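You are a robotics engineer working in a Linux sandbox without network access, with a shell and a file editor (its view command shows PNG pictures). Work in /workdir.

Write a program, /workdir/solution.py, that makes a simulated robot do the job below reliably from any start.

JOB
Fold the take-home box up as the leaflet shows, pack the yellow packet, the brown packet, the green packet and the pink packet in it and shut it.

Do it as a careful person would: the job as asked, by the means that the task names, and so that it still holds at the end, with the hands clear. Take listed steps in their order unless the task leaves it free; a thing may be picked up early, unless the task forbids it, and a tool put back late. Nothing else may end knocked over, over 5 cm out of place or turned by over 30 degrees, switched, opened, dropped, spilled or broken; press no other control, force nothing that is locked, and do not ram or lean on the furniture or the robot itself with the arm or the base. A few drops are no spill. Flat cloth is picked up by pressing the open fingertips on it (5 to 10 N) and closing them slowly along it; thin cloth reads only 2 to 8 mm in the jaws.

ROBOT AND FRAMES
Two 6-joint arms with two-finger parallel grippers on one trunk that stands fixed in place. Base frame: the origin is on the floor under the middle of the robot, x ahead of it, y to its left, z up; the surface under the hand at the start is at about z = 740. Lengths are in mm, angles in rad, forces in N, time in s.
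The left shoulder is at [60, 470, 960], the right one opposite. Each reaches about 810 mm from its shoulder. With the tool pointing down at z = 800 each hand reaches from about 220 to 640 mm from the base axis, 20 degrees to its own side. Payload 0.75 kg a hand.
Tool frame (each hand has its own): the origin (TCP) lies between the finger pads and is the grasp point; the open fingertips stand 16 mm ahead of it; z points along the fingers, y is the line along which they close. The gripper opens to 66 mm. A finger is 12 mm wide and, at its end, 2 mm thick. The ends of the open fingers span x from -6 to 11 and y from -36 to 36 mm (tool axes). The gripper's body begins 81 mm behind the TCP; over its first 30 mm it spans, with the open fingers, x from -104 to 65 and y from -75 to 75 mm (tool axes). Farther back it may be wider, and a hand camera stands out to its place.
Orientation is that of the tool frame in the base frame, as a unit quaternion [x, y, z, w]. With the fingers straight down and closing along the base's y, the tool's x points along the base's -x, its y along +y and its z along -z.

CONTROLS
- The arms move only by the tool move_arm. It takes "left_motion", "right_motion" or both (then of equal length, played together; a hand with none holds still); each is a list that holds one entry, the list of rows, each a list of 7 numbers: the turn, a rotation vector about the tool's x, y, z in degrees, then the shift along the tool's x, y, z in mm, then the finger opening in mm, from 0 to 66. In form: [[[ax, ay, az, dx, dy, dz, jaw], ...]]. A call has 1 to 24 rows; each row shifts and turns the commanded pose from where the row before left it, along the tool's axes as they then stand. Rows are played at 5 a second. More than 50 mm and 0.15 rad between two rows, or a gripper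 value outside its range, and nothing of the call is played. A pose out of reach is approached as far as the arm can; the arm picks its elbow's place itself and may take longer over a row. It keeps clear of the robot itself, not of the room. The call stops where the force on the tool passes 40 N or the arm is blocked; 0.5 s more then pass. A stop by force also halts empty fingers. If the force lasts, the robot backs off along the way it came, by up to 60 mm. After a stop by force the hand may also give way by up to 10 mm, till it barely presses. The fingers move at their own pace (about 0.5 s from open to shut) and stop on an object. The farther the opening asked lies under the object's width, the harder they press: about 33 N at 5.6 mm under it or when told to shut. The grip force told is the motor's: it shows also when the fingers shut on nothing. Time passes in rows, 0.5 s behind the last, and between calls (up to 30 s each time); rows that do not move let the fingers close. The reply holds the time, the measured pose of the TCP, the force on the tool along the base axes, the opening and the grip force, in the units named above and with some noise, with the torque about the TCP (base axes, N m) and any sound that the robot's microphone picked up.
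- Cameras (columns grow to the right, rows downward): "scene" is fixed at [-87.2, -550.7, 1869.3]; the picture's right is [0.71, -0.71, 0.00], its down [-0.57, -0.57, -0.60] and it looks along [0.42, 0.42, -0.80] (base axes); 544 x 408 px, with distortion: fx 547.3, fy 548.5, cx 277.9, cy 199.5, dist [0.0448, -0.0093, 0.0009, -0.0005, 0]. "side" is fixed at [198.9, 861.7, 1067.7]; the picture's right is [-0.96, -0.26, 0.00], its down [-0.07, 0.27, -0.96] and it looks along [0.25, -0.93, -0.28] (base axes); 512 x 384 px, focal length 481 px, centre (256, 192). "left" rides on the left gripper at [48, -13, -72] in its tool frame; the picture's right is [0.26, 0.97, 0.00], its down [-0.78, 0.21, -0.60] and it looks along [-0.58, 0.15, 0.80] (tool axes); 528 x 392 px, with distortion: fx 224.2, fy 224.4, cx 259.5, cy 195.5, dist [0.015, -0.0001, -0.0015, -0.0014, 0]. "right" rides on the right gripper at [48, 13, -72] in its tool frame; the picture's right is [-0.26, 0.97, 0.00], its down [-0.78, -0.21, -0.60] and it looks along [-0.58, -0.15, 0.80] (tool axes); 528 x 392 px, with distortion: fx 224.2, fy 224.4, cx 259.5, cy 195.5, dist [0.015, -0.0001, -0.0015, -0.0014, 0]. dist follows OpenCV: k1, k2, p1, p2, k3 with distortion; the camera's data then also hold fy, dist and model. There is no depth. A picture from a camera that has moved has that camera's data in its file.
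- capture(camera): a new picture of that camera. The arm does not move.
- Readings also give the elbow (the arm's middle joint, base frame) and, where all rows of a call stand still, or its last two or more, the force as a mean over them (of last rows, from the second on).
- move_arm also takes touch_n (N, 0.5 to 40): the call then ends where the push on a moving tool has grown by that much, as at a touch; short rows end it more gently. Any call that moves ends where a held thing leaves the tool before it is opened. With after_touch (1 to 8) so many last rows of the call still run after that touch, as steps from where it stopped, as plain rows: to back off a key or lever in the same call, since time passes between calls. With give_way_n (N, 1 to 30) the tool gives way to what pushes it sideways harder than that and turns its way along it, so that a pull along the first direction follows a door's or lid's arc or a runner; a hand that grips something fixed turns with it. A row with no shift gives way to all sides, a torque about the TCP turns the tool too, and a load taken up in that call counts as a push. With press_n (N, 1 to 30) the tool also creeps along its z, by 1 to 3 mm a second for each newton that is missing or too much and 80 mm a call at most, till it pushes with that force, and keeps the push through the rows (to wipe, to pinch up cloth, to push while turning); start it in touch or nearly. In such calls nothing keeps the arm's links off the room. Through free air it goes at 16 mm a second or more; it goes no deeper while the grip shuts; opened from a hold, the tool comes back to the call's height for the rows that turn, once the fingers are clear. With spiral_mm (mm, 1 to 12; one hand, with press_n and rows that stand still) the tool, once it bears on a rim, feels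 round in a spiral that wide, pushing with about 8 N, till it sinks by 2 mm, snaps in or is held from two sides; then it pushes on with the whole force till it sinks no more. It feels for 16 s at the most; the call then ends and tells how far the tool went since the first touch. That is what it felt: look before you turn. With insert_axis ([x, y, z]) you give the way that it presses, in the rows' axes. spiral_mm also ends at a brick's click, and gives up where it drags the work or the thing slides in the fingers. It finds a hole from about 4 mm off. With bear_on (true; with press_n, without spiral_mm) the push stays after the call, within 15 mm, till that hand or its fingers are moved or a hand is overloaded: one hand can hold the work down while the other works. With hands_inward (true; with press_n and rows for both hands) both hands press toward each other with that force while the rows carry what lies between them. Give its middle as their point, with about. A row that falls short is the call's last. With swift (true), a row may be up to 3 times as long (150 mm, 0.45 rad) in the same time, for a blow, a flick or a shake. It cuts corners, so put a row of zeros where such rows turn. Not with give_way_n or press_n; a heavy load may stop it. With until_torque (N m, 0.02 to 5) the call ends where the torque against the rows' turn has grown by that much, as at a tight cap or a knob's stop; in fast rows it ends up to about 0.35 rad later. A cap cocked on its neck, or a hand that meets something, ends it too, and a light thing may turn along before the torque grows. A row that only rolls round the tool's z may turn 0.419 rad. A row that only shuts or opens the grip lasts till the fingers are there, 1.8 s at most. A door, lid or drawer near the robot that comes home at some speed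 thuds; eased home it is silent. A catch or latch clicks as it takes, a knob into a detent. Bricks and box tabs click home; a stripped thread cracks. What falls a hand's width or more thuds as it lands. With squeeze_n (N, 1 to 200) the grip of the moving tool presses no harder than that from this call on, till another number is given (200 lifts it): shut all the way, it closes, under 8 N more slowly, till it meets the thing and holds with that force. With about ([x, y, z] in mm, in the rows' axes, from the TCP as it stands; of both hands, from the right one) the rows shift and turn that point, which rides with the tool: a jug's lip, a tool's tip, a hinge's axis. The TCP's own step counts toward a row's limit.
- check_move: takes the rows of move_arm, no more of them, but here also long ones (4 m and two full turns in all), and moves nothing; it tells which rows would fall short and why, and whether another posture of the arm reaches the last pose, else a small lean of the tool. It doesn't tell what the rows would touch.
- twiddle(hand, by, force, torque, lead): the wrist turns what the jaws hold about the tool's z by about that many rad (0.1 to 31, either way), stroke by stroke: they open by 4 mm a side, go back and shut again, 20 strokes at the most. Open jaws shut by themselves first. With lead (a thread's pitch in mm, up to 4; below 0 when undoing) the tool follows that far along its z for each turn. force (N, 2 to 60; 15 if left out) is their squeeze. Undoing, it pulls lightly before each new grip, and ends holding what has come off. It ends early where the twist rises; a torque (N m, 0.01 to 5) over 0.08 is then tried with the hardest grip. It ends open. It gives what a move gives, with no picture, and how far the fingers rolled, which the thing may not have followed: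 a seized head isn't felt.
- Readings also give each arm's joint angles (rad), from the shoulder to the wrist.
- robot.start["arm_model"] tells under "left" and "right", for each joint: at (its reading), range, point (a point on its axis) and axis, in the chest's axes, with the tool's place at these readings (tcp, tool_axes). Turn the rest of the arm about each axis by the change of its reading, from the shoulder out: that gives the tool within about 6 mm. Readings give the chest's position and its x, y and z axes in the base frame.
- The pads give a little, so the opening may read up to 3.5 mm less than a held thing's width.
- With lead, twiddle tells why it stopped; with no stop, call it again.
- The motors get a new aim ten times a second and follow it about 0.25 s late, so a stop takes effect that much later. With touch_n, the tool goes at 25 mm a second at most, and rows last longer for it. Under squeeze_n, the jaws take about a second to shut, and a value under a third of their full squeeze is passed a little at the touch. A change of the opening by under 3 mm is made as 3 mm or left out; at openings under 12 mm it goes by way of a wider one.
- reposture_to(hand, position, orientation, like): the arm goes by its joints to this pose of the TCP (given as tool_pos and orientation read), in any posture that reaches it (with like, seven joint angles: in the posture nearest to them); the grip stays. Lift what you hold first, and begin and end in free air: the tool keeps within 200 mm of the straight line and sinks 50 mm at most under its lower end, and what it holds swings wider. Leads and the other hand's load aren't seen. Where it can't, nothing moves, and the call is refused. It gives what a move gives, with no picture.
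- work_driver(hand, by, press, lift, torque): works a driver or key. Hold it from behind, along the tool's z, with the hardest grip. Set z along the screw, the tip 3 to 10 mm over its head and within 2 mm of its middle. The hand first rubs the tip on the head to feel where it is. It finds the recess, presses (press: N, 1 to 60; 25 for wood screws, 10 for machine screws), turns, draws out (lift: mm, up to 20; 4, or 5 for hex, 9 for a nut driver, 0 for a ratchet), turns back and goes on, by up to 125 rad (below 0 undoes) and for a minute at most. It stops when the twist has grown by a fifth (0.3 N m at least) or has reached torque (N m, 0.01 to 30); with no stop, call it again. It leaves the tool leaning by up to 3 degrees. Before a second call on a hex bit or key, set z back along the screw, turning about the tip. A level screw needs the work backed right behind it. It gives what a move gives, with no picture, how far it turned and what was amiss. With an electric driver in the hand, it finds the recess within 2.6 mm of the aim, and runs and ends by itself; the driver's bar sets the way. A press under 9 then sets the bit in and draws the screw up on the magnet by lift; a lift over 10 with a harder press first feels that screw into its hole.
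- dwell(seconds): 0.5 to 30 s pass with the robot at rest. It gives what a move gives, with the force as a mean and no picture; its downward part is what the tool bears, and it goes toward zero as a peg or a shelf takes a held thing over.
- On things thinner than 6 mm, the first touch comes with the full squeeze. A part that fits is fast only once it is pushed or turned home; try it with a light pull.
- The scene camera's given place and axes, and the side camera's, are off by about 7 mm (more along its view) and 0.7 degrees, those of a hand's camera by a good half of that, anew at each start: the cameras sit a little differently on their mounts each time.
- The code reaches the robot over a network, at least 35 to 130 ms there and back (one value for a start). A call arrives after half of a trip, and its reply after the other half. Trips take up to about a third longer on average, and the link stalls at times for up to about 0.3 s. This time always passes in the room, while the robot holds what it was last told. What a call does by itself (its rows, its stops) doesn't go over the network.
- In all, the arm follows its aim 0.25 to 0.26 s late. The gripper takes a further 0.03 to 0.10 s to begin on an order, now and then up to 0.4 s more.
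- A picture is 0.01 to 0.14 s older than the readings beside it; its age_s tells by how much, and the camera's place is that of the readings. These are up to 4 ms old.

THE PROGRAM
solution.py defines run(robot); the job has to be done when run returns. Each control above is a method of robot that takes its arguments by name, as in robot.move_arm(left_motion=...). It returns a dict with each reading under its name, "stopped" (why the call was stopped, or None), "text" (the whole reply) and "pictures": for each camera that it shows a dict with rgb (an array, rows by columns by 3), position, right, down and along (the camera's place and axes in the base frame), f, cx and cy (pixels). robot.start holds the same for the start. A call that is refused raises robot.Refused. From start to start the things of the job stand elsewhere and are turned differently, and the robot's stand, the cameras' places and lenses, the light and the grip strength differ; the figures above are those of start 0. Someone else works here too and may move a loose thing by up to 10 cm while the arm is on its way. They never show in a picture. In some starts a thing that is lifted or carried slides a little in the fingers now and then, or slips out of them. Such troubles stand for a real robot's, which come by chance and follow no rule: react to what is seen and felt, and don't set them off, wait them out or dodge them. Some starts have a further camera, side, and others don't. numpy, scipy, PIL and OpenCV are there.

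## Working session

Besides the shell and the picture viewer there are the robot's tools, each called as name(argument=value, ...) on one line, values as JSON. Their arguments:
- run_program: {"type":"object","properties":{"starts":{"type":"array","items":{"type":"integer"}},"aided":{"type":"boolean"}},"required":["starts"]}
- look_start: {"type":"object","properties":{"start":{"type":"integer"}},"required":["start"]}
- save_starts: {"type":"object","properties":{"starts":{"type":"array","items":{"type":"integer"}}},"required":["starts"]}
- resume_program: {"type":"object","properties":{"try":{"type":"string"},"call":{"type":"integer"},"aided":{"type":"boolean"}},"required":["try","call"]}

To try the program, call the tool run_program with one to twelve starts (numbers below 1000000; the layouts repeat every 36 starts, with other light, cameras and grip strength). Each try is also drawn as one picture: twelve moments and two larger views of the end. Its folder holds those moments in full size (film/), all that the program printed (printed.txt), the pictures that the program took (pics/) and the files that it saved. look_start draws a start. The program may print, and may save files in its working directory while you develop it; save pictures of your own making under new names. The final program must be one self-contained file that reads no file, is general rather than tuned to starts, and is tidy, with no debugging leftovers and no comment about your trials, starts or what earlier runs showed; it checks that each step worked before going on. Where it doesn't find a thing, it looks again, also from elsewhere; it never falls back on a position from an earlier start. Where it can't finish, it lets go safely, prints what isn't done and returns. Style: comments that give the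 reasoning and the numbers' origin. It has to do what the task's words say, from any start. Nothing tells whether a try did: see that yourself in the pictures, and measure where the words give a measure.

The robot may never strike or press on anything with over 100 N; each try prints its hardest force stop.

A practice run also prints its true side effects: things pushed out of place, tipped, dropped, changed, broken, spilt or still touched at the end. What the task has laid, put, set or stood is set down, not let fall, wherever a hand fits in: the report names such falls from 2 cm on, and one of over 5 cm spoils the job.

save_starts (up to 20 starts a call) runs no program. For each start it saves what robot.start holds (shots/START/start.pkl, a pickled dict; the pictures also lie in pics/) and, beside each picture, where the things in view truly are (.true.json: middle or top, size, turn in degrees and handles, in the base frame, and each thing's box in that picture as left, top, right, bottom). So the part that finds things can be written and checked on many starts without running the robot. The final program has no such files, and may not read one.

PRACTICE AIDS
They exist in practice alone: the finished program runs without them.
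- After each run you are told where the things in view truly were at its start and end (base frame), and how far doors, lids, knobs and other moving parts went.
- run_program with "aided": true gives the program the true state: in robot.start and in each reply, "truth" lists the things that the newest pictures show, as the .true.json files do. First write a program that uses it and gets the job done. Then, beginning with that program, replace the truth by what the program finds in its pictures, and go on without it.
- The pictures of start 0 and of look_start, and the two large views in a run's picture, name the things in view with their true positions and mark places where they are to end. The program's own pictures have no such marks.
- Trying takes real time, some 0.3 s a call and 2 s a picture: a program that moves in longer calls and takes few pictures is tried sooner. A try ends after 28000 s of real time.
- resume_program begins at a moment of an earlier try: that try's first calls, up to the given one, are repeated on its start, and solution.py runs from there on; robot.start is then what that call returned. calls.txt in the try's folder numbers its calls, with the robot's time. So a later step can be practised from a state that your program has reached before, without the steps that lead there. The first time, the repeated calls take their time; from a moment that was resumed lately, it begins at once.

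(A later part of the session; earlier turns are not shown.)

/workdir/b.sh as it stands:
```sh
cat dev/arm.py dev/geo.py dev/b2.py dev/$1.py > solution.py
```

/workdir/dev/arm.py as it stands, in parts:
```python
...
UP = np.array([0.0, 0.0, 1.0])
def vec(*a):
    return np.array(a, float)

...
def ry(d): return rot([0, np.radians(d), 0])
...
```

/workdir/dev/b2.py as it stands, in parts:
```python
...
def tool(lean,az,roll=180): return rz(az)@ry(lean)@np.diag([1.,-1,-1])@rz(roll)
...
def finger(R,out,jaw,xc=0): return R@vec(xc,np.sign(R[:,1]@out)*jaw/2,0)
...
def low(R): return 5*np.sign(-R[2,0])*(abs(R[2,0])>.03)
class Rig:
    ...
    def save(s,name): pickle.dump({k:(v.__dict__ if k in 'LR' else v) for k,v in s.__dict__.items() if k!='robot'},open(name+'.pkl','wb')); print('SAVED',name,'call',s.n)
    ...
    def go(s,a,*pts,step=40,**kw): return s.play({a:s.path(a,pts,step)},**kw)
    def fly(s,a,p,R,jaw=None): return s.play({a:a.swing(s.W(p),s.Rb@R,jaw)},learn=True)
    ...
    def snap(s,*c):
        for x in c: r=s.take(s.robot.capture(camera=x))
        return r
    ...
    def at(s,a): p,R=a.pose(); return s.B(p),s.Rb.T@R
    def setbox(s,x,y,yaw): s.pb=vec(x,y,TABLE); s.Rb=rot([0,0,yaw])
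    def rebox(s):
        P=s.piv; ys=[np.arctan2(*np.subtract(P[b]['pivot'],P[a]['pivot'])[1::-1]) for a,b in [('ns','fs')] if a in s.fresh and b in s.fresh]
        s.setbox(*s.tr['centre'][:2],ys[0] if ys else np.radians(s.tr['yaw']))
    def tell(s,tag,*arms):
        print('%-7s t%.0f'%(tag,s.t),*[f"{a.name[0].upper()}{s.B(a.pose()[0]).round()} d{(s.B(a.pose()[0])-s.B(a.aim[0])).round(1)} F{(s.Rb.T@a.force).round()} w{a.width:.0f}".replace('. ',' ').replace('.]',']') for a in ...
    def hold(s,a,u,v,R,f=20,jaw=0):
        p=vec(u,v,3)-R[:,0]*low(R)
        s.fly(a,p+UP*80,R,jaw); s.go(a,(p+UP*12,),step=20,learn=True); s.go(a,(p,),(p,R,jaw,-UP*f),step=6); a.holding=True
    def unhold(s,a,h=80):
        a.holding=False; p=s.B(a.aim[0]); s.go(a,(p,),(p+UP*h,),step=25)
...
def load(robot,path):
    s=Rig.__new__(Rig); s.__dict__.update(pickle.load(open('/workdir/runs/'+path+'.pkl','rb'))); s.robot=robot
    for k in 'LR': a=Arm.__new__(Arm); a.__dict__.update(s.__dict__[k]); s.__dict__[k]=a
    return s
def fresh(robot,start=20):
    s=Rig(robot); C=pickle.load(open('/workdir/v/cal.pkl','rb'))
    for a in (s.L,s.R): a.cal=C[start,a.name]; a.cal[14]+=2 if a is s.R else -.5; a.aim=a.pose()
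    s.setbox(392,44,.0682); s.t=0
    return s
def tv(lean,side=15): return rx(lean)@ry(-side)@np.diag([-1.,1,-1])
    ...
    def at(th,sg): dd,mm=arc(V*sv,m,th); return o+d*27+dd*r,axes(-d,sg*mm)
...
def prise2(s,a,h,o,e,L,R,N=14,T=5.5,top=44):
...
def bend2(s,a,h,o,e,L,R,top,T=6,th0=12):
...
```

View /workdir/v/m.png

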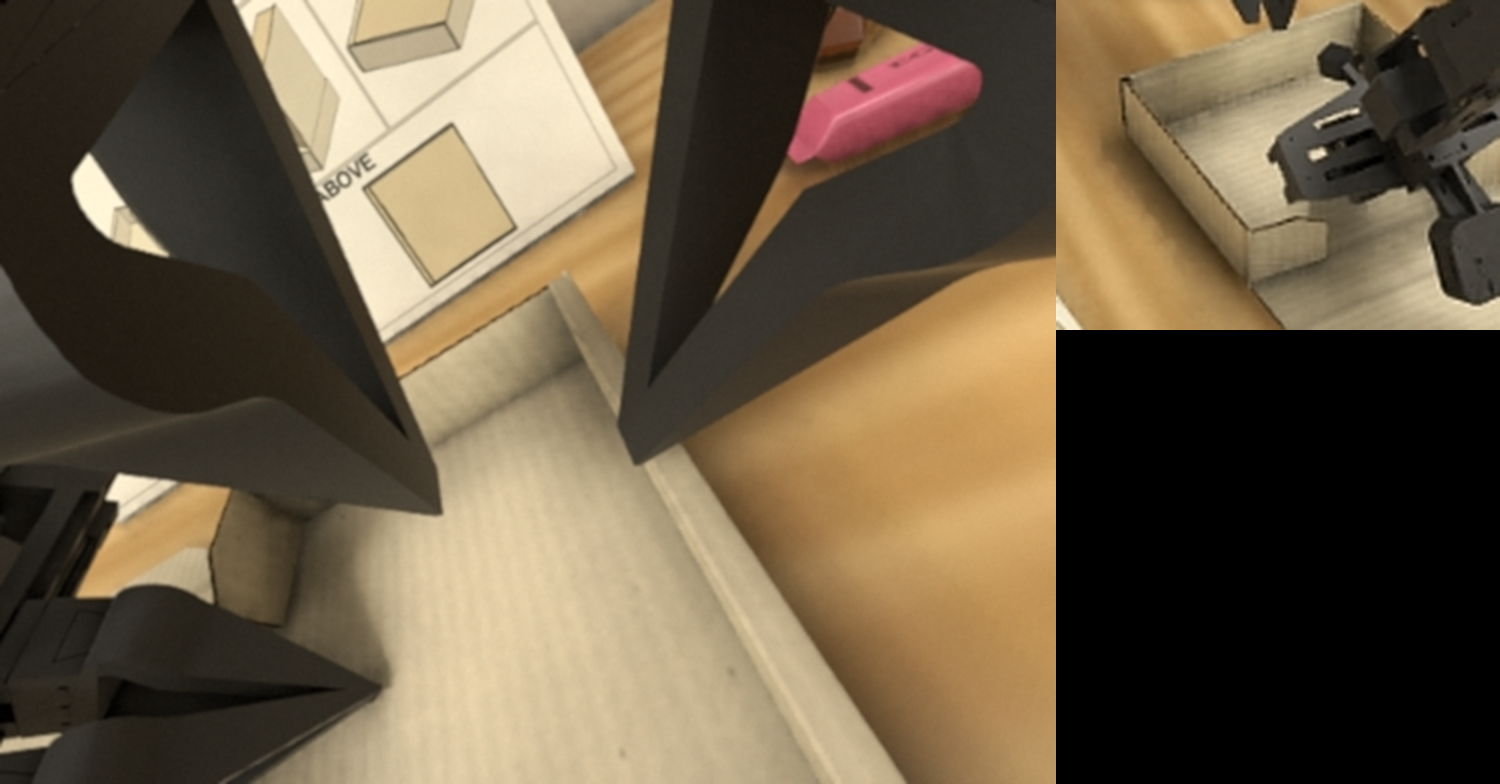

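```bash
cd /workdir; cat > dev/e12.py <<'E'
def run(robot):
    s=load(robot,'034_start20/d'); L,R=s.L,s.R; s.strict=False
    def t(tag,r): print(tag,s.at(R)[0].round(1),'w%.1f g%.0f'%(R.width,R.grip),(s.Rb.T@R.force).round(),[s.ang[k] for k in('fw','wt','iw')],'%.1f'%sum(s.ang[k] for k in('fw','wt','iw')),r['stopped'])
    Rt=tv(0,10); s.snap('scene'); print(s.piv['iw'],s.piv['wt'],s.piv['fw'])
    s.go(R,(vec(0,-83,60),Rt,24),learn=True); r=s.go(R,(vec(0,-83,12),Rt,24),step=10); t('down',r)
    r=s.go(R,(vec(0,-83,12),Rt,0),still=4,squeeze_n=4); t('sq4',r)
    for f in (8,14,30,200):
        r=s.go(R,(vec(0,-83,12),Rt,0),still=4,squeeze_n=f); t('sq%d'%f,r)
    for f in (5,10,15,20):
        r=s.go(R,(vec(0,-83,12),Rt,0,-UP*f),still=2); t('dn%d'%f,r)
    for f in (3,-3,6,-6):
        r=s.go(R,(vec(0,-83,12),Rt,0,-UP*15+V*f),still=2); t('side%d'%f,r)
    s.go(R,(vec(0,-83,12),Rt,0)); r=s.go(R,(vec(0,-83,12),Rt,25),still=2); t('open',r)
    s.go(R,(vec(0,-83,70),)); s.go(R,(vec(30,-30,35),tv(-35,10),66),learn=True); s.snap('right','scene')
E
sh b.sh e12
```

```text
(no output)
```

resume_program(try="034_start20", call=141, aided=true)

```text
start 20: the program ran to its end; ended at 304 s after 22 calls; force stops 0; side effects: take home box is still touched; picture: runs/036_start20/film.png
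truly, at the start (base frame, mm): take-home box middle [392.0, 44.0, 741.0], turned 4.0 degrees; packet middle [287.0, -279.0, 752.0], turned 111.0 degrees; take-home box inside top [392.0, 46.0, 743.0], turned 4.0 degrees; packet middle [634.0, -286.0, 752.0], turned 125.0 degrees; packet middle [405.0, -251.0, 752.0], turned 139.0 degrees; packet middle [524.0, -243.0, 752.0], turned -102.0 degrees; take-home box left side middle [279.0, 36.0, 741.0], turned to 0.0 degrees (shut 90.0, open 0.0); take-home box back wall middle [385.0, 152.0, 741.0], turned to -0.0 degrees (shut 90.0, open 0.0); take-home box left back ear middle [272.0, 144.0, 741.0], turned to 0.0 degrees (shut 90.0, open 0.0); take-home box inner wall middle [403.0, -113.0, 741.0], turned to 0.0 degrees (shut 90.0, open 0.0); take-home box front wall middle [400.0, -64.0, 741.0], turned to -0.0 degrees (shut 90.0, open 0.0); take-home box left front ear middle [287.0, -74.0, 741.0], turned to -0.0 degrees (shut 90.0, open 0.0); take-home box right side middle [505.0, 52.0, 741.0], turned to 0.0 degrees (shut 90.0, open 0.0); take-home box wall top middle [401.0, -89.0, 741.0], turned to -0.0 degrees (shut 90.0, open 0.0); take-home box right back ear middle [498.0, 159.0, 741.0], turned to 0.0 degrees (shut 90.0, open 0.0); take-home box lid middle [378.0, 255.0, 741.0], turned to 0.0 degrees (shut 90.0, open 0.0)
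truly, at the end (base frame, mm): take-home box middle [392.0, 17.0, 741.0], turned 3.0 degrees; packet middle [287.0, -279.0, 752.0], turned 111.0 degrees; take-home box inside top [392.0, 19.0, 743.0], turned 3.0 degrees; packet middle [634.0, -286.0, 752.0], turned 125.0 degrees; packet middle [405.0, -251.0, 752.0], turned 139.0 degrees; packet middle [524.0, -243.0, 752.0], turned -102.0 degrees; take-home box back wall middle [387.0, 125.0, 742.0], turned to 0.3 degrees (shut 90.0, open 0.0); take-home box left back ear middle [321.0, 99.0, 763.0], turned to 85.3 degrees (shut 90.0, open 0.0); take-home box right back ear middle [455.0, 106.0, 763.0], turned to 84.6 degrees (shut 90.0, open 0.0); take-home box wall top middle [396.0, -66.0, 786.0], turned to 70.0 degrees (shut 90.0, open 0.0); take-home box left side middle [301.0, 13.0, 763.0], turned to 90.1 degrees (shut 90.0, open 0.0); take-home box right side middle [483.0, 22.0, 763.0], turned to 90.1 degrees (shut 90.0, open 0.0); take-home box inner wall middle [396.0, -62.0, 766.0], turned to 107.5 degrees (shut 90.0, open 0.0); take-home box front wall middle [397.0, -69.0, 763.0], turned to 89.6 degrees (shut 90.0, open 0.0); take-home box lid middle [381.0, 228.0, 742.0], turned to -0.3 degrees (shut 90.0, open 0.0); take-home box left lid wing middle [278.0, 226.0, 742.0], turned to 0.1 degrees (shut 90.0, open 0.0)
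truly, parts that move: take-home box left side turns from 90 (shut) to 0 (open) degrees: 0 at the start, 0 to 90.1 on the way, 90.1 at the end; take-home box back wall turns from 90 (shut) to 0 (open) degrees: -0 at the start, -0 to 0.4 on the way, 0.3 at the end; take-home box left back ear turns from 90 (shut) to 0 (open) degrees: 0 at the start, 0 to 85.4 on the way, 85.3 at the end; take-home box inner wall turns from 90 (shut) to 0 (open) degrees: 0 at the start, 0 to 109.1 on the way, 107.5 at the end; take-home box front wall turns from 90 (shut) to 0 (open) degrees: -0 at the start, -0 to 89.9 on the way, 89.6 at the end; take-home box left front ear turns from 90 (shut) to 0 (open) degrees: -0 at the start, -0 to -0 on the way, -0 at the end; take-home box right side turns from 90 (shut) to 0 (open) degrees: 0 at the start, 0 to 90.2 on the way, 90.1 at the end; take-home box wall top turns from 90 (shut) to 0 (open) degrees: -0 at the start, -0 to 73.7 on the way, 70 at the end
{'name': 'take-home box inner wall', 'centre': [397.0, -62.0, 766.0], 'handles': [[397.0, -61.0, 753.0]], 'moves': 'turns', 'axis': [-1.0, -0.06, 0.0], 'pivot': [397.0, -63.0, 787.0], 'now': 107.8, 'shut_open': [90.0, 0.0]} {'name': 'take-home box wall top', 'centre': [397.0, -66.0, 786.0], 'moves': 'turns', 'axis': [-1.0, -0.06, 0.0], 'pivot': [398.0, -69.0, 784.0], 'now': 69.9, 'shut_open': [90.0, 0.0]} {'name': 'take-home box front wall', 'centre': [398.0, -69.0, 763.0], 'moves': 'turns', 'axis': [-1.0, -0.06, 0.0], 'pivot': [398.0, -69.0, 741.0], 'now': 89.7, 'shut_open': [90.0, 0.0]}
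down [  0.9 -81.9   9.1] w24.6 g0 [1. 1. 2.] [89.7, 69.9, 107.7] 267.3 None
sq4 [  0.8 -82.8   8.6] w10.5 g4 [ 4.  5. -1.] [89.7, 69.9, 107.7] 267.3 None
sq8 [  0.4 -83.4   9.1] w9.0 g8 [ 3.  3. -0.] [89.9, 71.1, 109.0] 270.0 None
sq14 [  0.4 -83.4   9.1] w8.6 g13 [ 3.  4. -1.] [89.9, 71.1, 109.0] 270.0 None
sq30 [  0.4 -83.4   9.1] w8.2 g26 [ 2.  2. -2.] [89.9, 71.1, 109.1] 270.1 None
sq200 [  0.3 -83.6   9.1] w8.2 g27 [ 1.  2. -2.] [89.9, 71.1, 109.1] 270.1 None
dn5 [  0.1 -83.7   8.8] w8.2 g26 [4. 4. 5.] [89.9, 71.3, 108.9] 270.1 None
dn10 [  0.4 -83.9   8.9] w8.2 g26 [ 1.  1. 10.] [89.9, 71.3, 108.9] 270.1 None
dn15 [ -0.  -83.6   8.8] w8.2 g26 [ 5.  4. 15.] [89.9, 71.8, 108.4] 270.1 None
dn20 [  0.3 -83.7   8.9] w8.2 g26 [ 5.  5. 16.] [89.9, 72.8, 107.5] 270.2 None
side3 [  0.3 -83.7   8.9] w8.2 g26 [ 2. -5.  2.] [89.8, 73.1, 107.2] 270.1 None
side-3 [  0.5 -83.6   8.9] w8.2 g26 [ 8. 12.  4.] [89.8, 73.2, 107.1] 270.1 None
side6 [  0.4 -83.6   8.8] w8.2 g26 [ 2. -8.  0.] [89.8, 73.2, 107.1] 270.1 None
side-6 [  0.4 -84.2   8.8] w8.2 g26 [ 1.  8. 12.] [89.8, 73.6, 106.7] 270.1 None
open [  1.4 -83.2   9.7] w25.4 g0 [ 4.  4. -2.] [89.6, 70.0, 107.7] 267.3 None
  GAP (0.2, 'f-', 'f+', 4)
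  REACH right [423. -10. 775.] 155.0
  !! ['right hand out of reach, approached as far as the arm can: row 6 (row 6: joint 2 at its end (1 is at the shoulder); short by 15.0 mm and 0.052 rad)']
```

```bash
cd /workdir; python3 - <<'E'
from PIL import Image
import glob
f=sorted(glob.glob('runs/036_start20/pics/*right.png'))[-1]
W=Image.new('RGB',(1056,784))
W.paste(Image.open(f).rotate(180).resize((1056,784),Image.LANCZOS),(0,0))
W.save('v/m.png')
E
ls v | head -50
```

```text
cal.pkl
fits.pkl
left.png
m.png
m0.png
m1.png
m2.png
rect.pkl
right.png
scene.png
side.png
```

View /workdir/v/m.png

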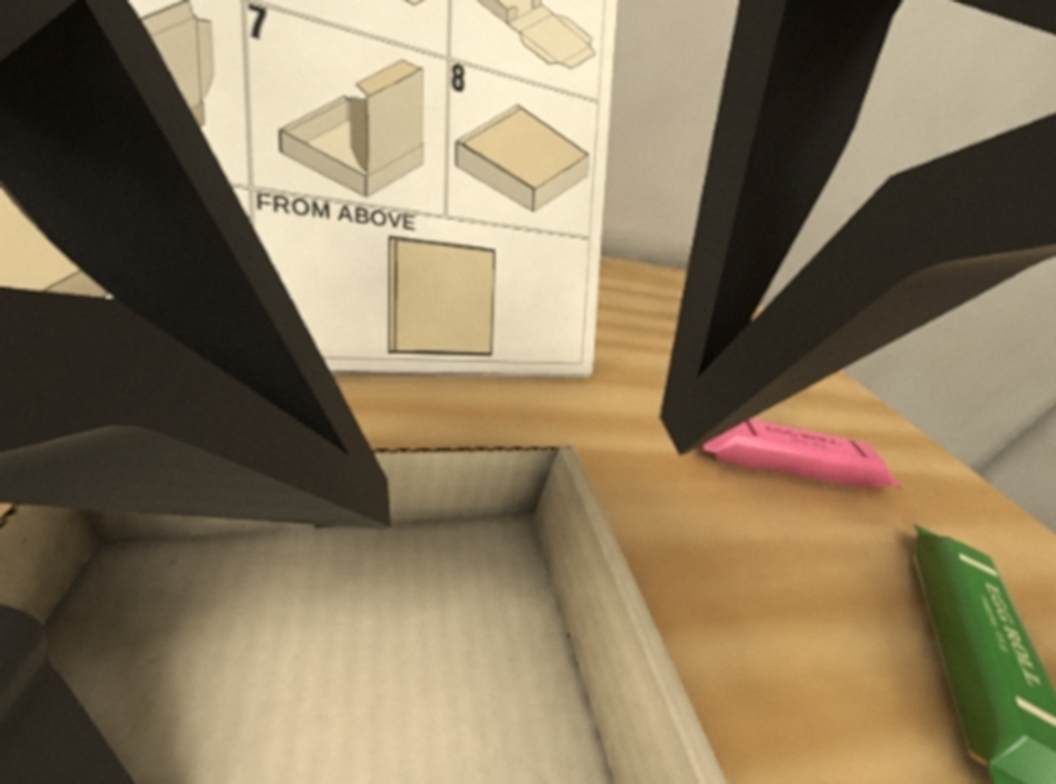

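```bash
cd /workdir; cat > dev/e12.py <<'E'
def run(robot):
    s=load(robot,'034_start20/d'); L,R=s.L,s.R; s.strict=False
    def t(tag,r): print(tag,s.at(R)[0].round(1),'w%.1f g%.0f'%(R.width,R.grip),(s.Rb.T@R.force).round(),[s.ang[k] for k in('fw','wt','iw')],'%.1f'%sum(s.ang[k] for k in('fw','wt','iw')),r['stopped'],s.tr['centre'])
    s.go(R,(vec(0,-220,130),)); s.unhold(L,70)
    Rt=tool(25,90,0); s.fly(L,vec(-45,-50,75),Rt,66); s.go(L,(vec(-45,-58,12),),step=15,still=2); s.snap('left')
    s.go(L,(vec(-45,-50,75),)); s.hold(L,0,38,tool(33,90),f=19)
    Rt=tv(0,10); s.fly(R,vec(0,-90,70),Rt,60); s.go(R,(vec(0,-100,30),),step=15,learn=True)
    for f in (0,2,4,6,8,10):
        r=s.go(R,(vec(0,-108,30),Rt,60,-V*f),still=2); t('pull%d'%f,r)
    r=s.go(R,(vec(0,-95,30),Rt,60),still=2); t('free',r)
E
sh b.sh e12
```

```text
(no output)
```

resume_program(try="034_start20", call=141, aided=true)

```text
start 20: the program ran to its end; ended at 319 s after 20 calls; force stops 0; side effects: take home box is still touched; picture: runs/037_start20/film.png
truly, at the start (base frame, mm): take-home box middle [392.0, 44.0, 741.0], turned 4.0 degrees; packet middle [287.0, -279.0, 752.0], turned 111.0 degrees; take-home box inside top [392.0, 46.0, 743.0], turned 4.0 degrees; packet middle [634.0, -286.0, 752.0], turned 125.0 degrees; packet middle [405.0, -251.0, 752.0], turned 139.0 degrees; packet middle [524.0, -243.0, 752.0], turned -102.0 degrees; take-home box left side middle [279.0, 36.0, 741.0], turned to 0.0 degrees (shut 90.0, open 0.0); take-home box back wall middle [385.0, 152.0, 741.0], turned to -0.0 degrees (shut 90.0, open 0.0); take-home box left back ear middle [272.0, 144.0, 741.0], turned to 0.0 degrees (shut 90.0, open 0.0); take-home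 box inner wall middle [403.0, -113.0, 741.0], turned to 0.0 degrees (shut 90.0, open 0.0); take-home box front wall middle [400.0, -64.0, 741.0], turned to -0.0 degrees (shut 90.0, open 0.0); take-home box left front ear middle [287.0, -74.0, 741.0], turned to -0.0 degrees (shut 90.0, open 0.0); take-home box right side middle [505.0, 52.0, 741.0], turned to 0.0 degrees (shut 90.0, open 0.0); take-home box wall top middle [401.0, -89.0, 741.0], turned to -0.0 degrees (shut 90.0, open 0.0); take-home box right back ear middle [498.0, 159.0, 741.0], turned to 0.0 degrees (shut 90.0, open 0.0); take-home box lid middle [378.0, 255.0, 741.0], turned to 0.0 degrees (shut 90.0, open 0.0)
truly, at the end (base frame, mm): take-home box middle [390.0, 16.0, 741.0], turned 2.0 degrees; packet middle [287.0, -279.0, 752.0], turned 111.0 degrees; take-home box inside top [390.0, 18.0, 743.0], turned 2.0 degrees; packet middle [634.0, -286.0, 752.0], turned 125.0 degrees; packet middle [405.0, -251.0, 752.0], turned 139.0 degrees; packet middle [524.0, -243.0, 752.0], turned -102.0 degrees; take-home box inner wall middle [394.0, -84.0, 787.0], turned to 59.3 degrees (shut 90.0, open 0.0); take-home box wall top middle [395.0, -103.0, 773.0], turned to 50.8 degrees (shut 90.0, open 0.0); take-home box front wall middle [394.0, -87.0, 756.0], turned to 40.3 degrees (shut 90.0, open 0.0); take-home box back wall middle [385.0, 124.0, 741.0], turned to 0.1 degrees (shut 90.0, open 0.0); take-home box left front ear middle [326.0, -72.0, 767.0], turned to 84.8 degrees (shut 90.0, open 0.0); take-home box right front ear middle [458.0, -66.0, 763.0], turned to 86.2 degrees (shut 90.0, open 0.0); take-home box right back ear middle [453.0, 105.0, 763.0], turned to 84.6 degrees (shut 90.0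, open 0.0); take-home box left back ear middle [316.0, 98.0, 766.0], turned to 85.4 degrees (shut 90.0, open 0.0); take-home box right side middle [481.0, 20.0, 763.0], turned to 90.1 degrees (shut 90.0, open 0.0); take-home box left side middle [295.0, 12.0, 763.0], turned to 81.7 degrees (shut 90.0, open 0.0)
truly, parts that move: take-home box left side turns from 90 (shut) to 0 (open) degrees: 0 at the start, 0 to 90.1 on the way, 81.7 at the end; take-home box back wall turns from 90 (shut) to 0 (open) degrees: -0 at the start, -0 to 0.2 on the way, 0.1 at the end; take-home box left back ear turns from 90 (shut) to 0 (open) degrees: 0 at the start, 0 to 85.4 on the way, 85.4 at the end; take-home box inner wall turns from 90 (shut) to 0 (open) degrees: 0 at the start, 0 to 107.8 on the way, 59.3 at the end; take-home box front wall turns from 90 (shut) to 0 (open) degrees: -0 at the start, -0 to 89.7 on the way, 40.3 at the end; take-home box left front ear turns from 90 (shut) to 0 (open) degrees: -0 at the start, -0 to 85.3 on the way, 84.8 at the end; take-home box right side turns from 90 (shut) to 0 (open) degrees: 0 at the start, 0 to 90.2 on the way, 90.1 at the end; take-home box wall top turns from 90 (shut) to 0 (open) degrees: -0 at the start, -0 to 69.9 on the way, 50.8 at the end
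pull0 [  -0.3 -107.7   30.1] w59.7 g0 [ 4.  5. -2.] [48.7, 51.9, 59.5] 160.1 None [390.0, 16.0, 741.0]
pull2 [   0.8 -109.7   29.2] w59.7 g0 [ 3.  4. -1.] [46.8, 51.9, 59.5] 158.2 None [390.0, 16.0, 741.0]
pull4 [   1.3 -113.9   28.6] w59.7 g0 [ 3.  4. -1.] [42.6, 51.9, 59.5] 154.0 None [390.0, 16.0, 741.0]
pull6 [   1.3 -113.9   29.5] w59.7 g0 [ 2.  2. -2.] [42.2, 51.8, 59.5] 153.5 None [390.0, 16.0, 741.0]
pull8 [   2.3 -116.1   29. ] w59.7 g0 [1. 2. 1.] [40.7, 51.4, 59.4] 151.5 None [390.0, 16.0, 741.0]
pull10 [   3.2 -117.9   28. ] w59.7 g0 [-1.  1.  1.] [39.1, 50.9, 59.3] 149.3 None [390.0, 16.0, 741.0]
free [ -3.9 -93.5  30.2] w59.7 g0 [-4. -5.  1.] [40.3, 50.8, 59.3] 150.4 None [390.0, 16.0, 741.0]
```

```bash
cd /workdir; python3 - <<'E'
from PIL import Image
import glob
f=sorted(glob.glob('runs/037_start20/pics/*left.png'))[-1]
Image.open(f).rotate(180).resize((1320,980),Image.LANCZOS).save('v/m.png')
E
```

```text
(no output)
```

View /workdir/v/m.png

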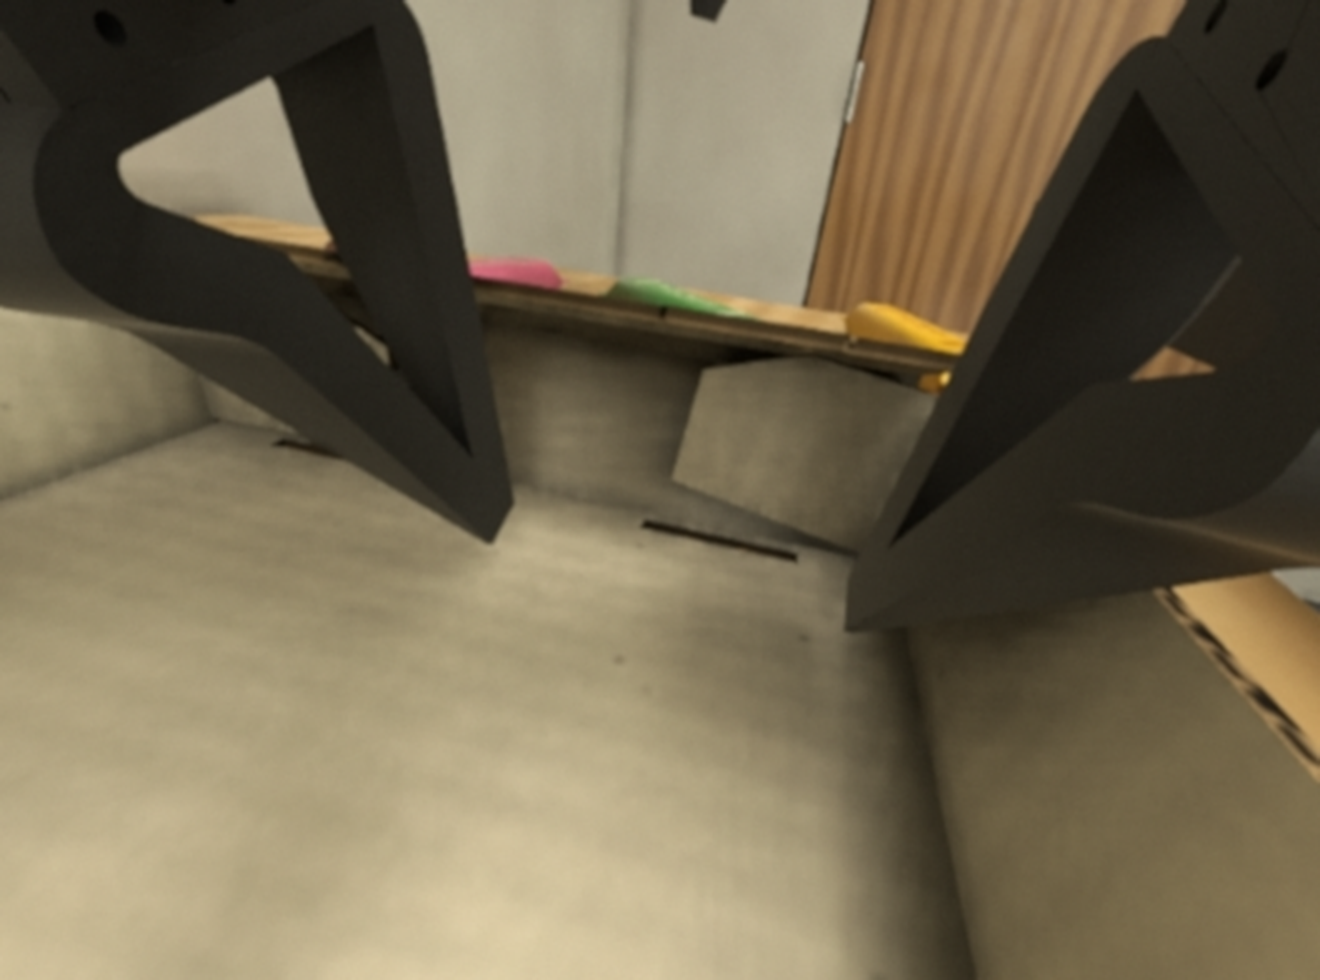

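```bash
cd /workdir; cat > dev/e13.py <<'E'
def run(robot):
    s=fresh(robot); L,R=s.L,s.R; s.snap('scene')
    s.fly(L,vec(0,250,250),tool(10,120))
    Rt=tv(10,15); off=finger(Rt,-V,66,low(Rt))
    for u,vs in ((-50,np.arange(-72,-92,-1.5)),):
        s.fly(R,vec(u,-70,60)-off,Rt,66); s.go(R,(vec(u,-70,12)-off,),learn=True)
        for v in vs:
            s.go(R,(vec(u,v,8)-off,),(vec(u,v,4)-off,),(vec(u,v,2)-off,Rt,66,-UP*5),still=1); p=s.at(R)[0]+off
            print('v %.1f z %.1f'%(p[1],p[2]),end=' | '); s.go(R,(vec(u,v,9)-off,),still=0)
    s.snap('right')
E
sh b.sh e13
```

```text
(no output)
```

run_program(starts=[20], aided=true)

```text
start 20: the program ran to its end; ended at 39 s after 33 calls; force stops 0; side effects: none; picture: runs/038_start20/film.png
truly, at the start (base frame, mm): take-home box middle [392.0, 44.0, 741.0], turned 4.0 degrees; packet middle [287.0, -279.0, 752.0], turned 111.0 degrees; take-home box inside top [392.0, 46.0, 743.0], turned 4.0 degrees; packet middle [634.0, -286.0, 752.0], turned 125.0 degrees; packet middle [405.0, -251.0, 752.0], turned 139.0 degrees; packet middle [524.0, -243.0, 752.0], turned -102.0 degrees; take-home box left side middle [279.0, 36.0, 741.0], turned to 0.0 degrees (shut 90.0, open 0.0); take-home box back wall middle [385.0, 152.0, 741.0], turned to -0.0 degrees (shut 90.0, open 0.0); take-home box left back ear middle [272.0, 144.0, 741.0], turned to 0.0 degrees (shut 90.0, open 0.0); take-home box inner wall middle [403.0, -113.0, 741.0], turned to 0.0 degrees (shut 90.0, open 0.0); take-home box front wall middle [400.0, -64.0, 741.0], turned to -0.0 degrees (shut 90.0, open 0.0); take-home box left front ear middle [287.0, -74.0, 741.0], turned to -0.0 degrees (shut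 90.0, open 0.0); take-home box right side middle [505.0, 52.0, 741.0], turned to 0.0 degrees (shut 90.0, open 0.0); take-home box wall top middle [401.0, -89.0, 741.0], turned to -0.0 degrees (shut 90.0, open 0.0); take-home box right back ear middle [498.0, 159.0, 741.0], turned to 0.0 degrees (shut 90.0, open 0.0); take-home box lid middle [378.0, 255.0, 741.0], turned to 0.0 degrees (shut 90.0, open 0.0)
truly, at the end (base frame, mm): take-home box middle [392.0, 30.0, 742.0], turned 5.0 degrees; packet middle [287.0, -279.0, 752.0], turned 111.0 degrees; take-home box inside top [392.0, 32.0, 743.0], turned 5.0 degrees; packet middle [634.0, -286.0, 752.0], turned 125.0 degrees; packet middle [405.0, -251.0, 752.0], turned 139.0 degrees; packet middle [524.0, -243.0, 752.0], turned -102.0 degrees; take-home box front wall middle [400.0, -78.0, 742.0], turned to 0.0 degrees (shut 90.0, open 0.0); take-home box left side middle [279.0, 21.0, 742.0], turned to 0.0 degrees (shut 90.0, open 0.0); take-home box left front ear middle [288.0, -89.0, 742.0], turned to 0.0 degrees (shut 90.0, open 0.0); take-home box wall top middle [402.0, -103.0, 742.0], turned to -0.0 degrees (shut 90.0, open 0.0); take-home box inner wall middle [404.0, -127.0, 742.0], turned to -0.0 degrees (shut 90.0, open 0.0); take-home box back wall middle [383.0, 138.0, 742.0], turned to -0.0 degrees (shut 90.0, open 0.0); take-home box right side middle [504.0, 39.0, 742.0], turned to -0.0 degrees (shut 90.0, open 0.0); take-home box left back ear middle [270.0, 128.0, 742.0], turned to -0.0 degrees (shut 90.0, open 0.0); take-home box right front ear middle [513.0, -71.0, 742.0], turned to 0.0 degrees (shut 90.0, open 0.0); take-home box right back ear middle [495.0, 146.0, 742.0], turned to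 0.0 degrees (shut 90.0, open 0.0)
truly, parts that move: take-home box left side turns from 90 (shut) to 0 (open) degrees: 0 at the start, 0 to 0 on the way, 0 at the end; take-home box back wall turns from 90 (shut) to 0 (open) degrees: -0 at the start, -0 to -0 on the way, -0 at the end; take-home box left back ear turns from 90 (shut) to 0 (open) degrees: 0 at the start, 0 to 0 on the way, -0 at the end; take-home box inner wall turns from 90 (shut) to 0 (open) degrees: 0 at the start, 0 to 0 on the way, -0 at the end; take-home box front wall turns from 90 (shut) to 0 (open) degrees: -0 at the start, -0 to -0 on the way, 0 at the end; take-home box left front ear turns from 90 (shut) to 0 (open) degrees: -0 at the start, -0 to -0 on the way, 0 at the end; take-home box right side turns from 90 (shut) to 0 (open) degrees: 0 at the start, 0 to 0 on the way, -0 at the end; take-home box wall top turns from 90 (shut) to 0 (open) degrees: -0 at the start, -0 to -0 on the way, -0 at the end
v -72.2 z 3.4 | v -73.8 z 2.9 | v -75.4 z 2.9 | v -79.1 z 0.3 | v -79.9 z 0.3 | v -80.8 z 0.4 | v -83.9 z -0.1 | v -84.2 z 0.2 | v -85.3 z 1.0 | v -85.7 z 0.1 | v -88.6 z 0.8 | v -90.2 z 0.5 | v -90.2 z 0.7 | v -93.4 z 0.1 |
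```

```bash
cd /workdir
cat > dev/e12.py <<'E'
def run(robot):
    s=load(robot,'034_start20/d'); L,R=s.L,s.R; s.strict=False
    def t(tag,r): print(tag,s.at(R)[0].round(1),'w%.1f g%.0f'%(R.width,R.grip),(s.Rb.T@R.force).round(),[s.ang[k] for k in('fw','wt','iw')],'%.1f'%sum(s.ang[k] for k in('fw','wt','iw')),r['stopped'],[l for l in r['text'].split('\n') if 'click' in l])
    Rt=tv(0,10); s.snap('scene')
    s.go(R,(vec(0,-83,60),Rt,24),learn=True); r=s.go(R,(vec(0,-83,20),Rt,24),step=10); t('down',r)
    r=s.go(R,(vec(0,-83,20),Rt,0),still=4,squeeze_n=12); t('sq',r)
    for z,f in ((19,4),(18,8),(16,10),(14,12),(12,14),(10,16)):
        r=s.go(R,(vec(0,-83,z),Rt,0,-UP*f),still=1); t('dn%d'%f,r)
    s.go(R,(s.at(R)[0],Rt,0)); r=s.go(R,(vec(0,-83,12),Rt,25),still=2,squeeze_n=200); t('open',r)
    s.go(R,(vec(0,-83,70),)); s.snap('scene'); s.save('d')
E
sh b.sh e12
```

```text
(no output)
```

resume_program(try="034_start20", call=141, aided=true)

```text
start 20: the program ran to its end; ended at 292 s after 14 calls; force stops 0; side effects: take home box is still touched; picture: runs/039_start20/film.png
truly, at the start (base frame, mm): take-home box middle [392.0, 44.0, 741.0], turned 4.0 degrees; packet middle [287.0, -279.0, 752.0], turned 111.0 degrees; take-home box inside top [392.0, 46.0, 743.0], turned 4.0 degrees; packet middle [634.0, -286.0, 752.0], turned 125.0 degrees; packet middle [405.0, -251.0, 752.0], turned 139.0 degrees; packet middle [524.0, -243.0, 752.0], turned -102.0 degrees; take-home box left side middle [279.0, 36.0, 741.0], turned to 0.0 degrees (shut 90.0, open 0.0); take-home box back wall middle [385.0, 152.0, 741.0], turned to -0.0 degrees (shut 90.0, open 0.0); take-home box left back ear middle [272.0, 144.0, 741.0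], turned to 0.0 degrees (shut 90.0, open 0.0); take-home box inner wall middle [403.0, -113.0, 741.0], turned to 0.0 degrees (shut 90.0, open 0.0); take-home box front wall middle [400.0, -64.0, 741.0], turned to -0.0 degrees (shut 90.0, open 0.0); take-home box left front ear middle [287.0, -74.0, 741.0], turned to -0.0 degrees (shut 90.0, open 0.0); take-home box right side middle [505.0, 52.0, 741.0], turned to 0.0 degrees (shut 90.0, open 0.0); take-home box wall top middle [401.0, -89.0, 741.0], turned to -0.0 degrees (shut 90.0, open 0.0); take-home box right back ear middle [498.0, 159.0, 741.0], turned to 0.0 degrees (shut 90.0, open 0.0); take-home box lid middle [378.0, 255.0, 741.0], turned to 0.0 degrees (shut 90.0, open 0.0)
truly, at the end (base frame, mm): take-home box middle [393.0, 18.0, 741.0], turned 3.0 degrees; packet middle [287.0, -279.0, 752.0], turned 111.0 degrees; take-home box inside top [393.0, 19.0, 743.0], turned 3.0 degrees; packet middle [634.0, -286.0, 752.0], turned 125.0 degrees; packet middle [405.0, -251.0, 752.0], turned 139.0 degrees; packet middle [524.0, -243.0, 752.0], turned -102.0 degrees; take-home box wall top middle [397.0, -66.0, 785.0], turned to 80.7 degrees (shut 90.0, open 0.0); take-home box inner wall middle [397.0, -62.0, 764.0], turned to 98.3 degrees (shut 90.0, open 0.0); take-home box front wall middle [398.0, -69.0, 763.0], turned to 89.4 degrees (shut 90.0, open 0.0); take-home box back wall middle [387.0, 126.0, 742.0], turned to 0.3 degrees (shut 90.0, open 0.0); take-home box left back ear middle [321.0, 99.0, 763.0], turned to 85.4 degrees (shut 90.0, open 0.0); take-home box right back ear middle [455.0, 107.0, 763.0], turned to 84.6 degrees (shut 90.0, open 0.0); take-home box left side middle [301.0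, 13.0, 763.0], turned to 90.1 degrees (shut 90.0, open 0.0); take-home box right side middle [484.0, 23.0, 763.0], turned to 90.1 degrees (shut 90.0, open 0.0); take-home box lid middle [381.0, 229.0, 742.0], turned to -0.3 degrees (shut 90.0, open 0.0); take-home box left lid wing middle [278.0, 226.0, 742.0], turned to 0.1 degrees (shut 90.0, open 0.0)
truly, parts that move: take-home box left side turns from 90 (shut) to 0 (open) degrees: 0 at the start, 0 to 90.1 on the way, 90.1 at the end; take-home box back wall turns from 90 (shut) to 0 (open) degrees: -0 at the start, -0 to 0.3 on the way, 0.3 at the end; take-home box left back ear turns from 90 (shut) to 0 (open) degrees: 0 at the start, 0 to 85.4 on the way, 85.4 at the end; take-home box inner wall turns from 90 (shut) to 0 (open) degrees: 0 at the start, 0 to 109.6 on the way, 98.3 at the end; take-home box front wall turns from 90 (shut) to 0 (open) degrees: -0 at the start, -0 to 90 on the way, 89.4 at the end; take-home box left front ear turns from 90 (shut) to 0 (open) degrees: -0 at the start, -0 to -0 on the way, -0 at the end; take-home box right side turns from 90 (shut) to 0 (open) degrees: 0 at the start, 0 to 90.2 on the way, 90.1 at the end; take-home box wall top turns from 90 (shut) to 0 (open) degrees: -0 at the start, -0 to 81.1 on the way, 80.7 at the end
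down [ -0.  -82.9  18.1] w24.6 g0 [0. 1. 2.] [89.7, 69.9, 107.7] 267.3 None []
sq [  0.2 -83.5  18.1] w9.0 g10 [ 2.  3. -1.] [90.0, 70.5, 109.6] 270.1 None []
dn4 [  0.1 -83.6  18.1] w8.6 g17 [-2. -3. 10.] [90.0, 70.6, 109.5] 270.1 None []
dn8 [ -0.2 -83.6  17.6] w8.6 g17 [-2. -1. 15.] [89.9, 72.0, 108.2] 270.1 None []
dn10 [ -0.  -83.5  16.7] w8.6 g18 [-2. -3. 16.] [89.9, 75.2, 105.2] 270.3 None []
dn12 [ -0.1 -83.7  16.6] w8.6 g18 [-2. -1. 17.] [89.7, 77.7, 102.7] 270.1 None []
  !! ['heard: click, click']
dn14 [  0.3 -83.2  16.1] w8.6 g17 [-3. -3. 21.] [90.0, 80.4, 100.2] 270.6 None ['heard: click, click']
dn16 [ -0.8 -83.5   6.6] w9.0 g12 [ 2.  3. 14.] [89.6, 81.1, 99.4] 270.1 None []
open [  0.9 -83.3   9.5] w24.6 g0 [ 2.  2. -3.] [89.4, 80.7, 98.3] 268.4 None []
SAVED d call 155
```

```bash
cd /workdir
cat > dev/e14.py <<'E'
def shift(s,x,y,yaw):
    L,R=s.L,s.R; Rt=tv(12,12); p=vec(0,-83,30)
    s.go(R,(p+UP*40,tv(0,12),26),(p,),step=20,learn=True); s.go(R,(p,None,0),still=2)
    s.unhold(L,90); s.fly(L,vec(0,200,150),tool(15,100))
    s.setbox(x,y,yaw); s.go(R,(p,tv(0,12),0),step=15,still=2); s.go(R,(p,None,26),still=1); s.go(R,(p+UP*70,)); s.snap('scene'); s.rebox(); s.tell('shifted')
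def wing(s,sg,top):
    L,R=s.L,s.R; e=U*sg; RL=ry(7*sg)@tool(15 if sg<0 else 30,90); key='fwg' if sg>0 else 'nw'
    for k in range(3):
        s.rebox(); v=s.at(R)[0][1]+17; prise2(s,L,R,vec(86.8*sg,v,1.5),e,34.2,RL,N=15,T=6.2); s.rebox(); s.tell('prised')
        if abs(s.ang[key])>=10: break
    else: raise SystemExit('no lift')
    bend2(s,L,R,vec(86.8*sg,v+18,1.5),e,34.2,RL,top,T=6.5,th0=14)
def flap(s,top):
    L,R=s.L,s.R; RL=tv(-12,15)
    for k in range(3):
        s.rebox(); u=s.at(R)[0][0]; prise2(s,L,R,vec(u,293,1.5),V,35,RL,N=15,T=6.2); s.rebox(); s.tell('prised')
        if abs(s.ang['fl'])>=10: break
    else: raise SystemExit('no lift')
    bend2(s,L,R,vec(u,293,1.5),V,35,RL,top,T=6.5,th0=14)
def run(robot):
    s=load(robot,'039_start20/d'); L,R=s.L,s.R; s.strict=True
    s.go(R,(vec(0,-81,60),tv(0,10),0),learn=True); s.go(R,(vec(0,-81,48),),(vec(0,-81,46),None,0,-UP*18),step=5,still=2); s.tell('seat',R); s.go(R,(vec(0,-82,70),))
    shift(s,392,-70,0); s.save('e')
    s.hold(R,0,200,tool(36,-92),f=20); s.snap('scene','left')
    wing(s,1,135); s.save('w1'); wing(s,-1,135); s.save('w2'); flap(s,163); s.snap('scene'); s.tell('end'); s.save('f')
E
sh b.sh e14
```

```text
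(no output)
```

resume_program(try="039_start20", call=155, aided=true)

```text
start 20: the program ran to its end; ended at 400 s after 60 calls; force stops 0; side effects: take home box lid is still touched; picture: runs/040_start20/film.png
truly, at the start (base frame, mm): take-home box middle [392.0, 44.0, 741.0], turned 4.0 degrees; packet middle [287.0, -279.0, 752.0], turned 111.0 degrees; take-home box inside top [392.0, 46.0, 743.0], turned 4.0 degrees; packet middle [634.0, -286.0, 752.0], turned 125.0 degrees; packet middle [405.0, -251.0, 752.0], turned 139.0 degrees; packet middle [524.0, -243.0, 752.0], turned -102.0 degrees; take-home box left side middle [279.0, 36.0, 741.0], turned to 0.0 degrees (shut 90.0, open 0.0); take-home box back wall middle [385.0, 152.0, 741.0], turned to -0.0 degrees (shut 90.0, open 0.0); take-home box left back ear middle [272.0, 144.0, 741.0], turned to 0.0 degrees (shut 90.0, open 0.0); take-home box inner wall middle [403.0, -113.0, 741.0], turned to 0.0 degrees (shut 90.0, open 0.0); take-home box front wall middle [400.0, -64.0, 741.0], turned to -0.0 degrees (shut 90.0, open 0.0); take-home box left front ear middle [287.0, -74.0, 741.0], turned to -0.0 degrees (shut 90.0, open 0.0); take-home box right side middle [505.0, 52.0, 741.0], turned to 0.0 degrees (shut 90.0, open 0.0); take-home box wall top middle [401.0, -89.0, 741.0], turned to -0.0 degrees (shut 90.0, open 0.0); take-home box right back ear middle [498.0, 159.0, 741.0], turned to 0.0 degrees (shut 90.0, open 0.0); take-home box lid middle [378.0, 255.0, 741.0], turned to 0.0 degrees (shut 90.0, open 0.0)
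truly, at the end (base frame, mm): take-home box middle [393.0, -70.0, 742.0], turned 1.0 degrees; packet middle [287.0, -279.0, 752.0], turned 111.0 degrees; take-home box inside top [393.0, -69.0, 743.0], turned 1.0 degrees; packet middle [634.0, -286.0, 752.0], turned 125.0 degrees; packet middle [405.0, -251.0, 752.0], turned 139.0 degrees; packet middle [524.0, -243.0, 752.0], turned -102.0 degrees; take-home box lid middle [391.0, 141.0, 741.0], turned to 0.1 degrees (shut 90.0, open 0.0); take-home box lid flap middle [390.0, 220.0, 759.0], turned to 95.9 degrees (shut 90.0, open 0.0); take-home box back wall middle [392.0, 38.0, 741.0], turned to -0.1 degrees (shut 90.0, open 0.0); take-home box left lid wing middle [300.0, 143.0, 758.0], turned to 78.0 degrees (shut 90.0, open 0.0); take-home box right lid wing middle [479.0, 145.0, 758.0], turned to 87.2 degrees (shut 90.0, open 0.0); take-home box left back ear middle [325.0, 14.0, 763.0], turned to 85.3 degrees (shut 90.0, open 0.0); take-home box right back ear middle [459.0, 16.0, 763.0], turned to 84.6 degrees (shut 90.0, open 0.0); take-home box left side middle [302.0, -71.0, 763.0], turned to 90.0 degrees (shut 90.0, open 0.0); take-home box right side middle [485.0, -69.0, 763.0], turned to 90.1 degrees (shut 90.0, open 0.0); take-home box inner wall middle [394.0, -150.0, 764.0], turned to 94.0 degrees (shut 90.0, open 0.0)
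truly, parts that move: take-home box left side turns from 90 (shut) to 0 (open) degrees: 0 at the start, 0 to 90.1 on the way, 90 at the end; take-home box back wall turns from 90 (shut) to 0 (open) degrees: -0 at the start, -0.1 to 0.3 on the way, -0.1 at the end; take-home box left back ear turns from 90 (shut) to 0 (open) degrees: 0 at the start, 0 to 85.4 on the way, 85.3 at the end; take-home box inner wall turns from 90 (shut) to 0 (open) degrees: 0 at the start, 0 to 109.6 on the way, 94 at the end; take-home box front wall turns from 90 (shut) to 0 (open) degrees: -0 at the start, -0 to 90 on the way, 89.3 at the end; take-home box left front ear turns from 90 (shut) to 0 (open) degrees: -0 at the start, -0 to -0 on the way, -0 at the end; take-home box right side turns from 90 (shut) to 0 (open) degrees: 0 at the start, 0 to 90.2 on the way, 90.1 at the end; take-home box wall top turns from 90 (shut) to 0 (open) degrees: -0 at the start, -0 to 85.9 on the way, 85 at the end
[17  0  3] w66 box 393 -70 742 1/0 ns=90 fs=90 nbe=85 fbe=85 fwg=46
prised  t330 box 393 -70 742 1/0 ns=90 fs=90 nbe=85 fbe=85 fwg=20
53      t335 L[ 76 232  27] d[-5.1 -6.3  0.8] F[10 -4 -3] w52 box 393 -70 742 1/0 ns=90 fs=90 nbe=85 fbe=85 fwg=63
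over 151 t340 L[ 54 235  18] d[-8.2 -3.1 -3.3] F[ 6 -2  2] w17 R[  1 203   6] d[-0.3 -2.6 -0.4] F[-2  6 22] w0 box 393 -70 742 1/0 ns=90 fs=90 nbe=85 fbe=85 fwg=156
rest    t342 L[ 88 238  70] d[-1.3 -0.1 -2.4] F[-1 -0 -3] w16 box 393 -70 742 1/0 ns=90 fs=90 nbe=85 fbe=85 fwg=87
SAVED w1 call 185
  GAP (7.0, 'f-', 'cam', 6)
  GAP (9.4, 'cam', 'rail', 2)
  GAP (4.5, 'cam', 'rail', 1)
  GAP (4.4, 'cam', 'rail', 0)
  GAP (2.7, 'cam', 'rail', 0)
load -0.8 t350 L[-89 214   5] d[-0.4 -2  -0 ] F[-23   7  12] w66 box 393 -70 742 1/0 ns=90 fs=90 nbe=85 fbe=85 iw=94 fwg=87
  GAP (5.0, 'cam', 'rail', 0)
   th 37 r 0.0   th 46 r -0.3lifted  t357 L[-75 213  33] d[ 4.8 -2.3  4.7] F[-18   4   7] w66 box 393 -70 742 1/0 ns=90 fs=90 nbe=85 fbe=85 iw=94 nw=52 fwg=87
prised  t358 box 393 -70 742 1/0 ns=90 fs=90 nbe=85 fbe=85 iw=94 nw=22 fwg=87
53      t364 L[-76 233  27] d[ 4.7 -5.6  1.2] F[-2 -5 -6] w52 box 393 -70 742 1/0 ns=90 fs=90 nbe=85 fbe=85 iw=94 nw=65 fwg=87
over 139 t369 L[-59 235  21] d[ 2.9 -3.5 -0 ] F[-6  0  4] w17 R[  0 202   5] d[-1.2 -3.6 -1.2] F[ 7  3 23] w0 box 393 -70 742 1/0 ns=90 fs=90 nbe=85 fbe=85 iw=94 nw=140 fwg=87
rest    t371 L[-88 233  73] d[ 1  -5.2  1 ] F[ 3 -3 -4] w16 box 393 -70 742 1/0 ns=90 fs=90 nbe=85 fbe=85 iw=94 nw=78 fwg=87
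SAVED w2 call 200
load 0.0 t380 L[  4 294   9] d[-0.4 -2.4  0.5] F[-7 20  6] w66 box 393 -70 742 1/0 ns=90 fs=90 nbe=85 fbe=85 iw=94 nw=78 fwg=87
   th 46 r -2.2lifted  t386 L[  4 283  34] d[-0.6 -5.7  3.2] F[-3 14  3] w66 box 393 -71 742 1/0 ns=90 fs=90 nbe=85 fbe=85 iw=94 nw=78 fwg=87 fl=46
prised  t387 box 393 -71 741 1/0 ns=90 fs=90 nbe=85 fbe=85 iw=94 nw=78 fwg=87 fl=20
53      t392 L[  3 284  31] d[ 3.6 -4   2.1] F[ 5  1 -5] w52 box 393 -71 742 1/0 ns=90 fs=90 nbe=85 fbe=85 iw=94 nw=78 fwg=87 fl=63
  GAP (7.2, 'rail', 'cam', 8)
over 168 t398 L[ -1 258  10] d[-0.2 -2.3 -1.8] F[-2  2  5] w16 R[ -1 204   5] d[-1.1 -2.9 -0.5] F[-2 -7 21] w0 box 393 -70 742 1/0 ns=90 fs=90 nbe=85 fbe=85 iw=94 nw=78 fwg=87 fl=170
  GAP (2.4, 'rail', 'cam', 0)
rest    t400 L[  3 296  73] d[ 3.2  0.5 -0 ] F[ 2 -0 -3] w16 box 393 -70 742 1/0 ns=90 fs=90 nbe=85 fbe=85 iw=94 nw=78 fwg=87 fl=96
end     t400 box 393 -70 742 1/0 ns=90 fs=90 nbe=85 fbe=85 iw=94 nw=78 fwg=87 fl=96
SAVED f call 215
```

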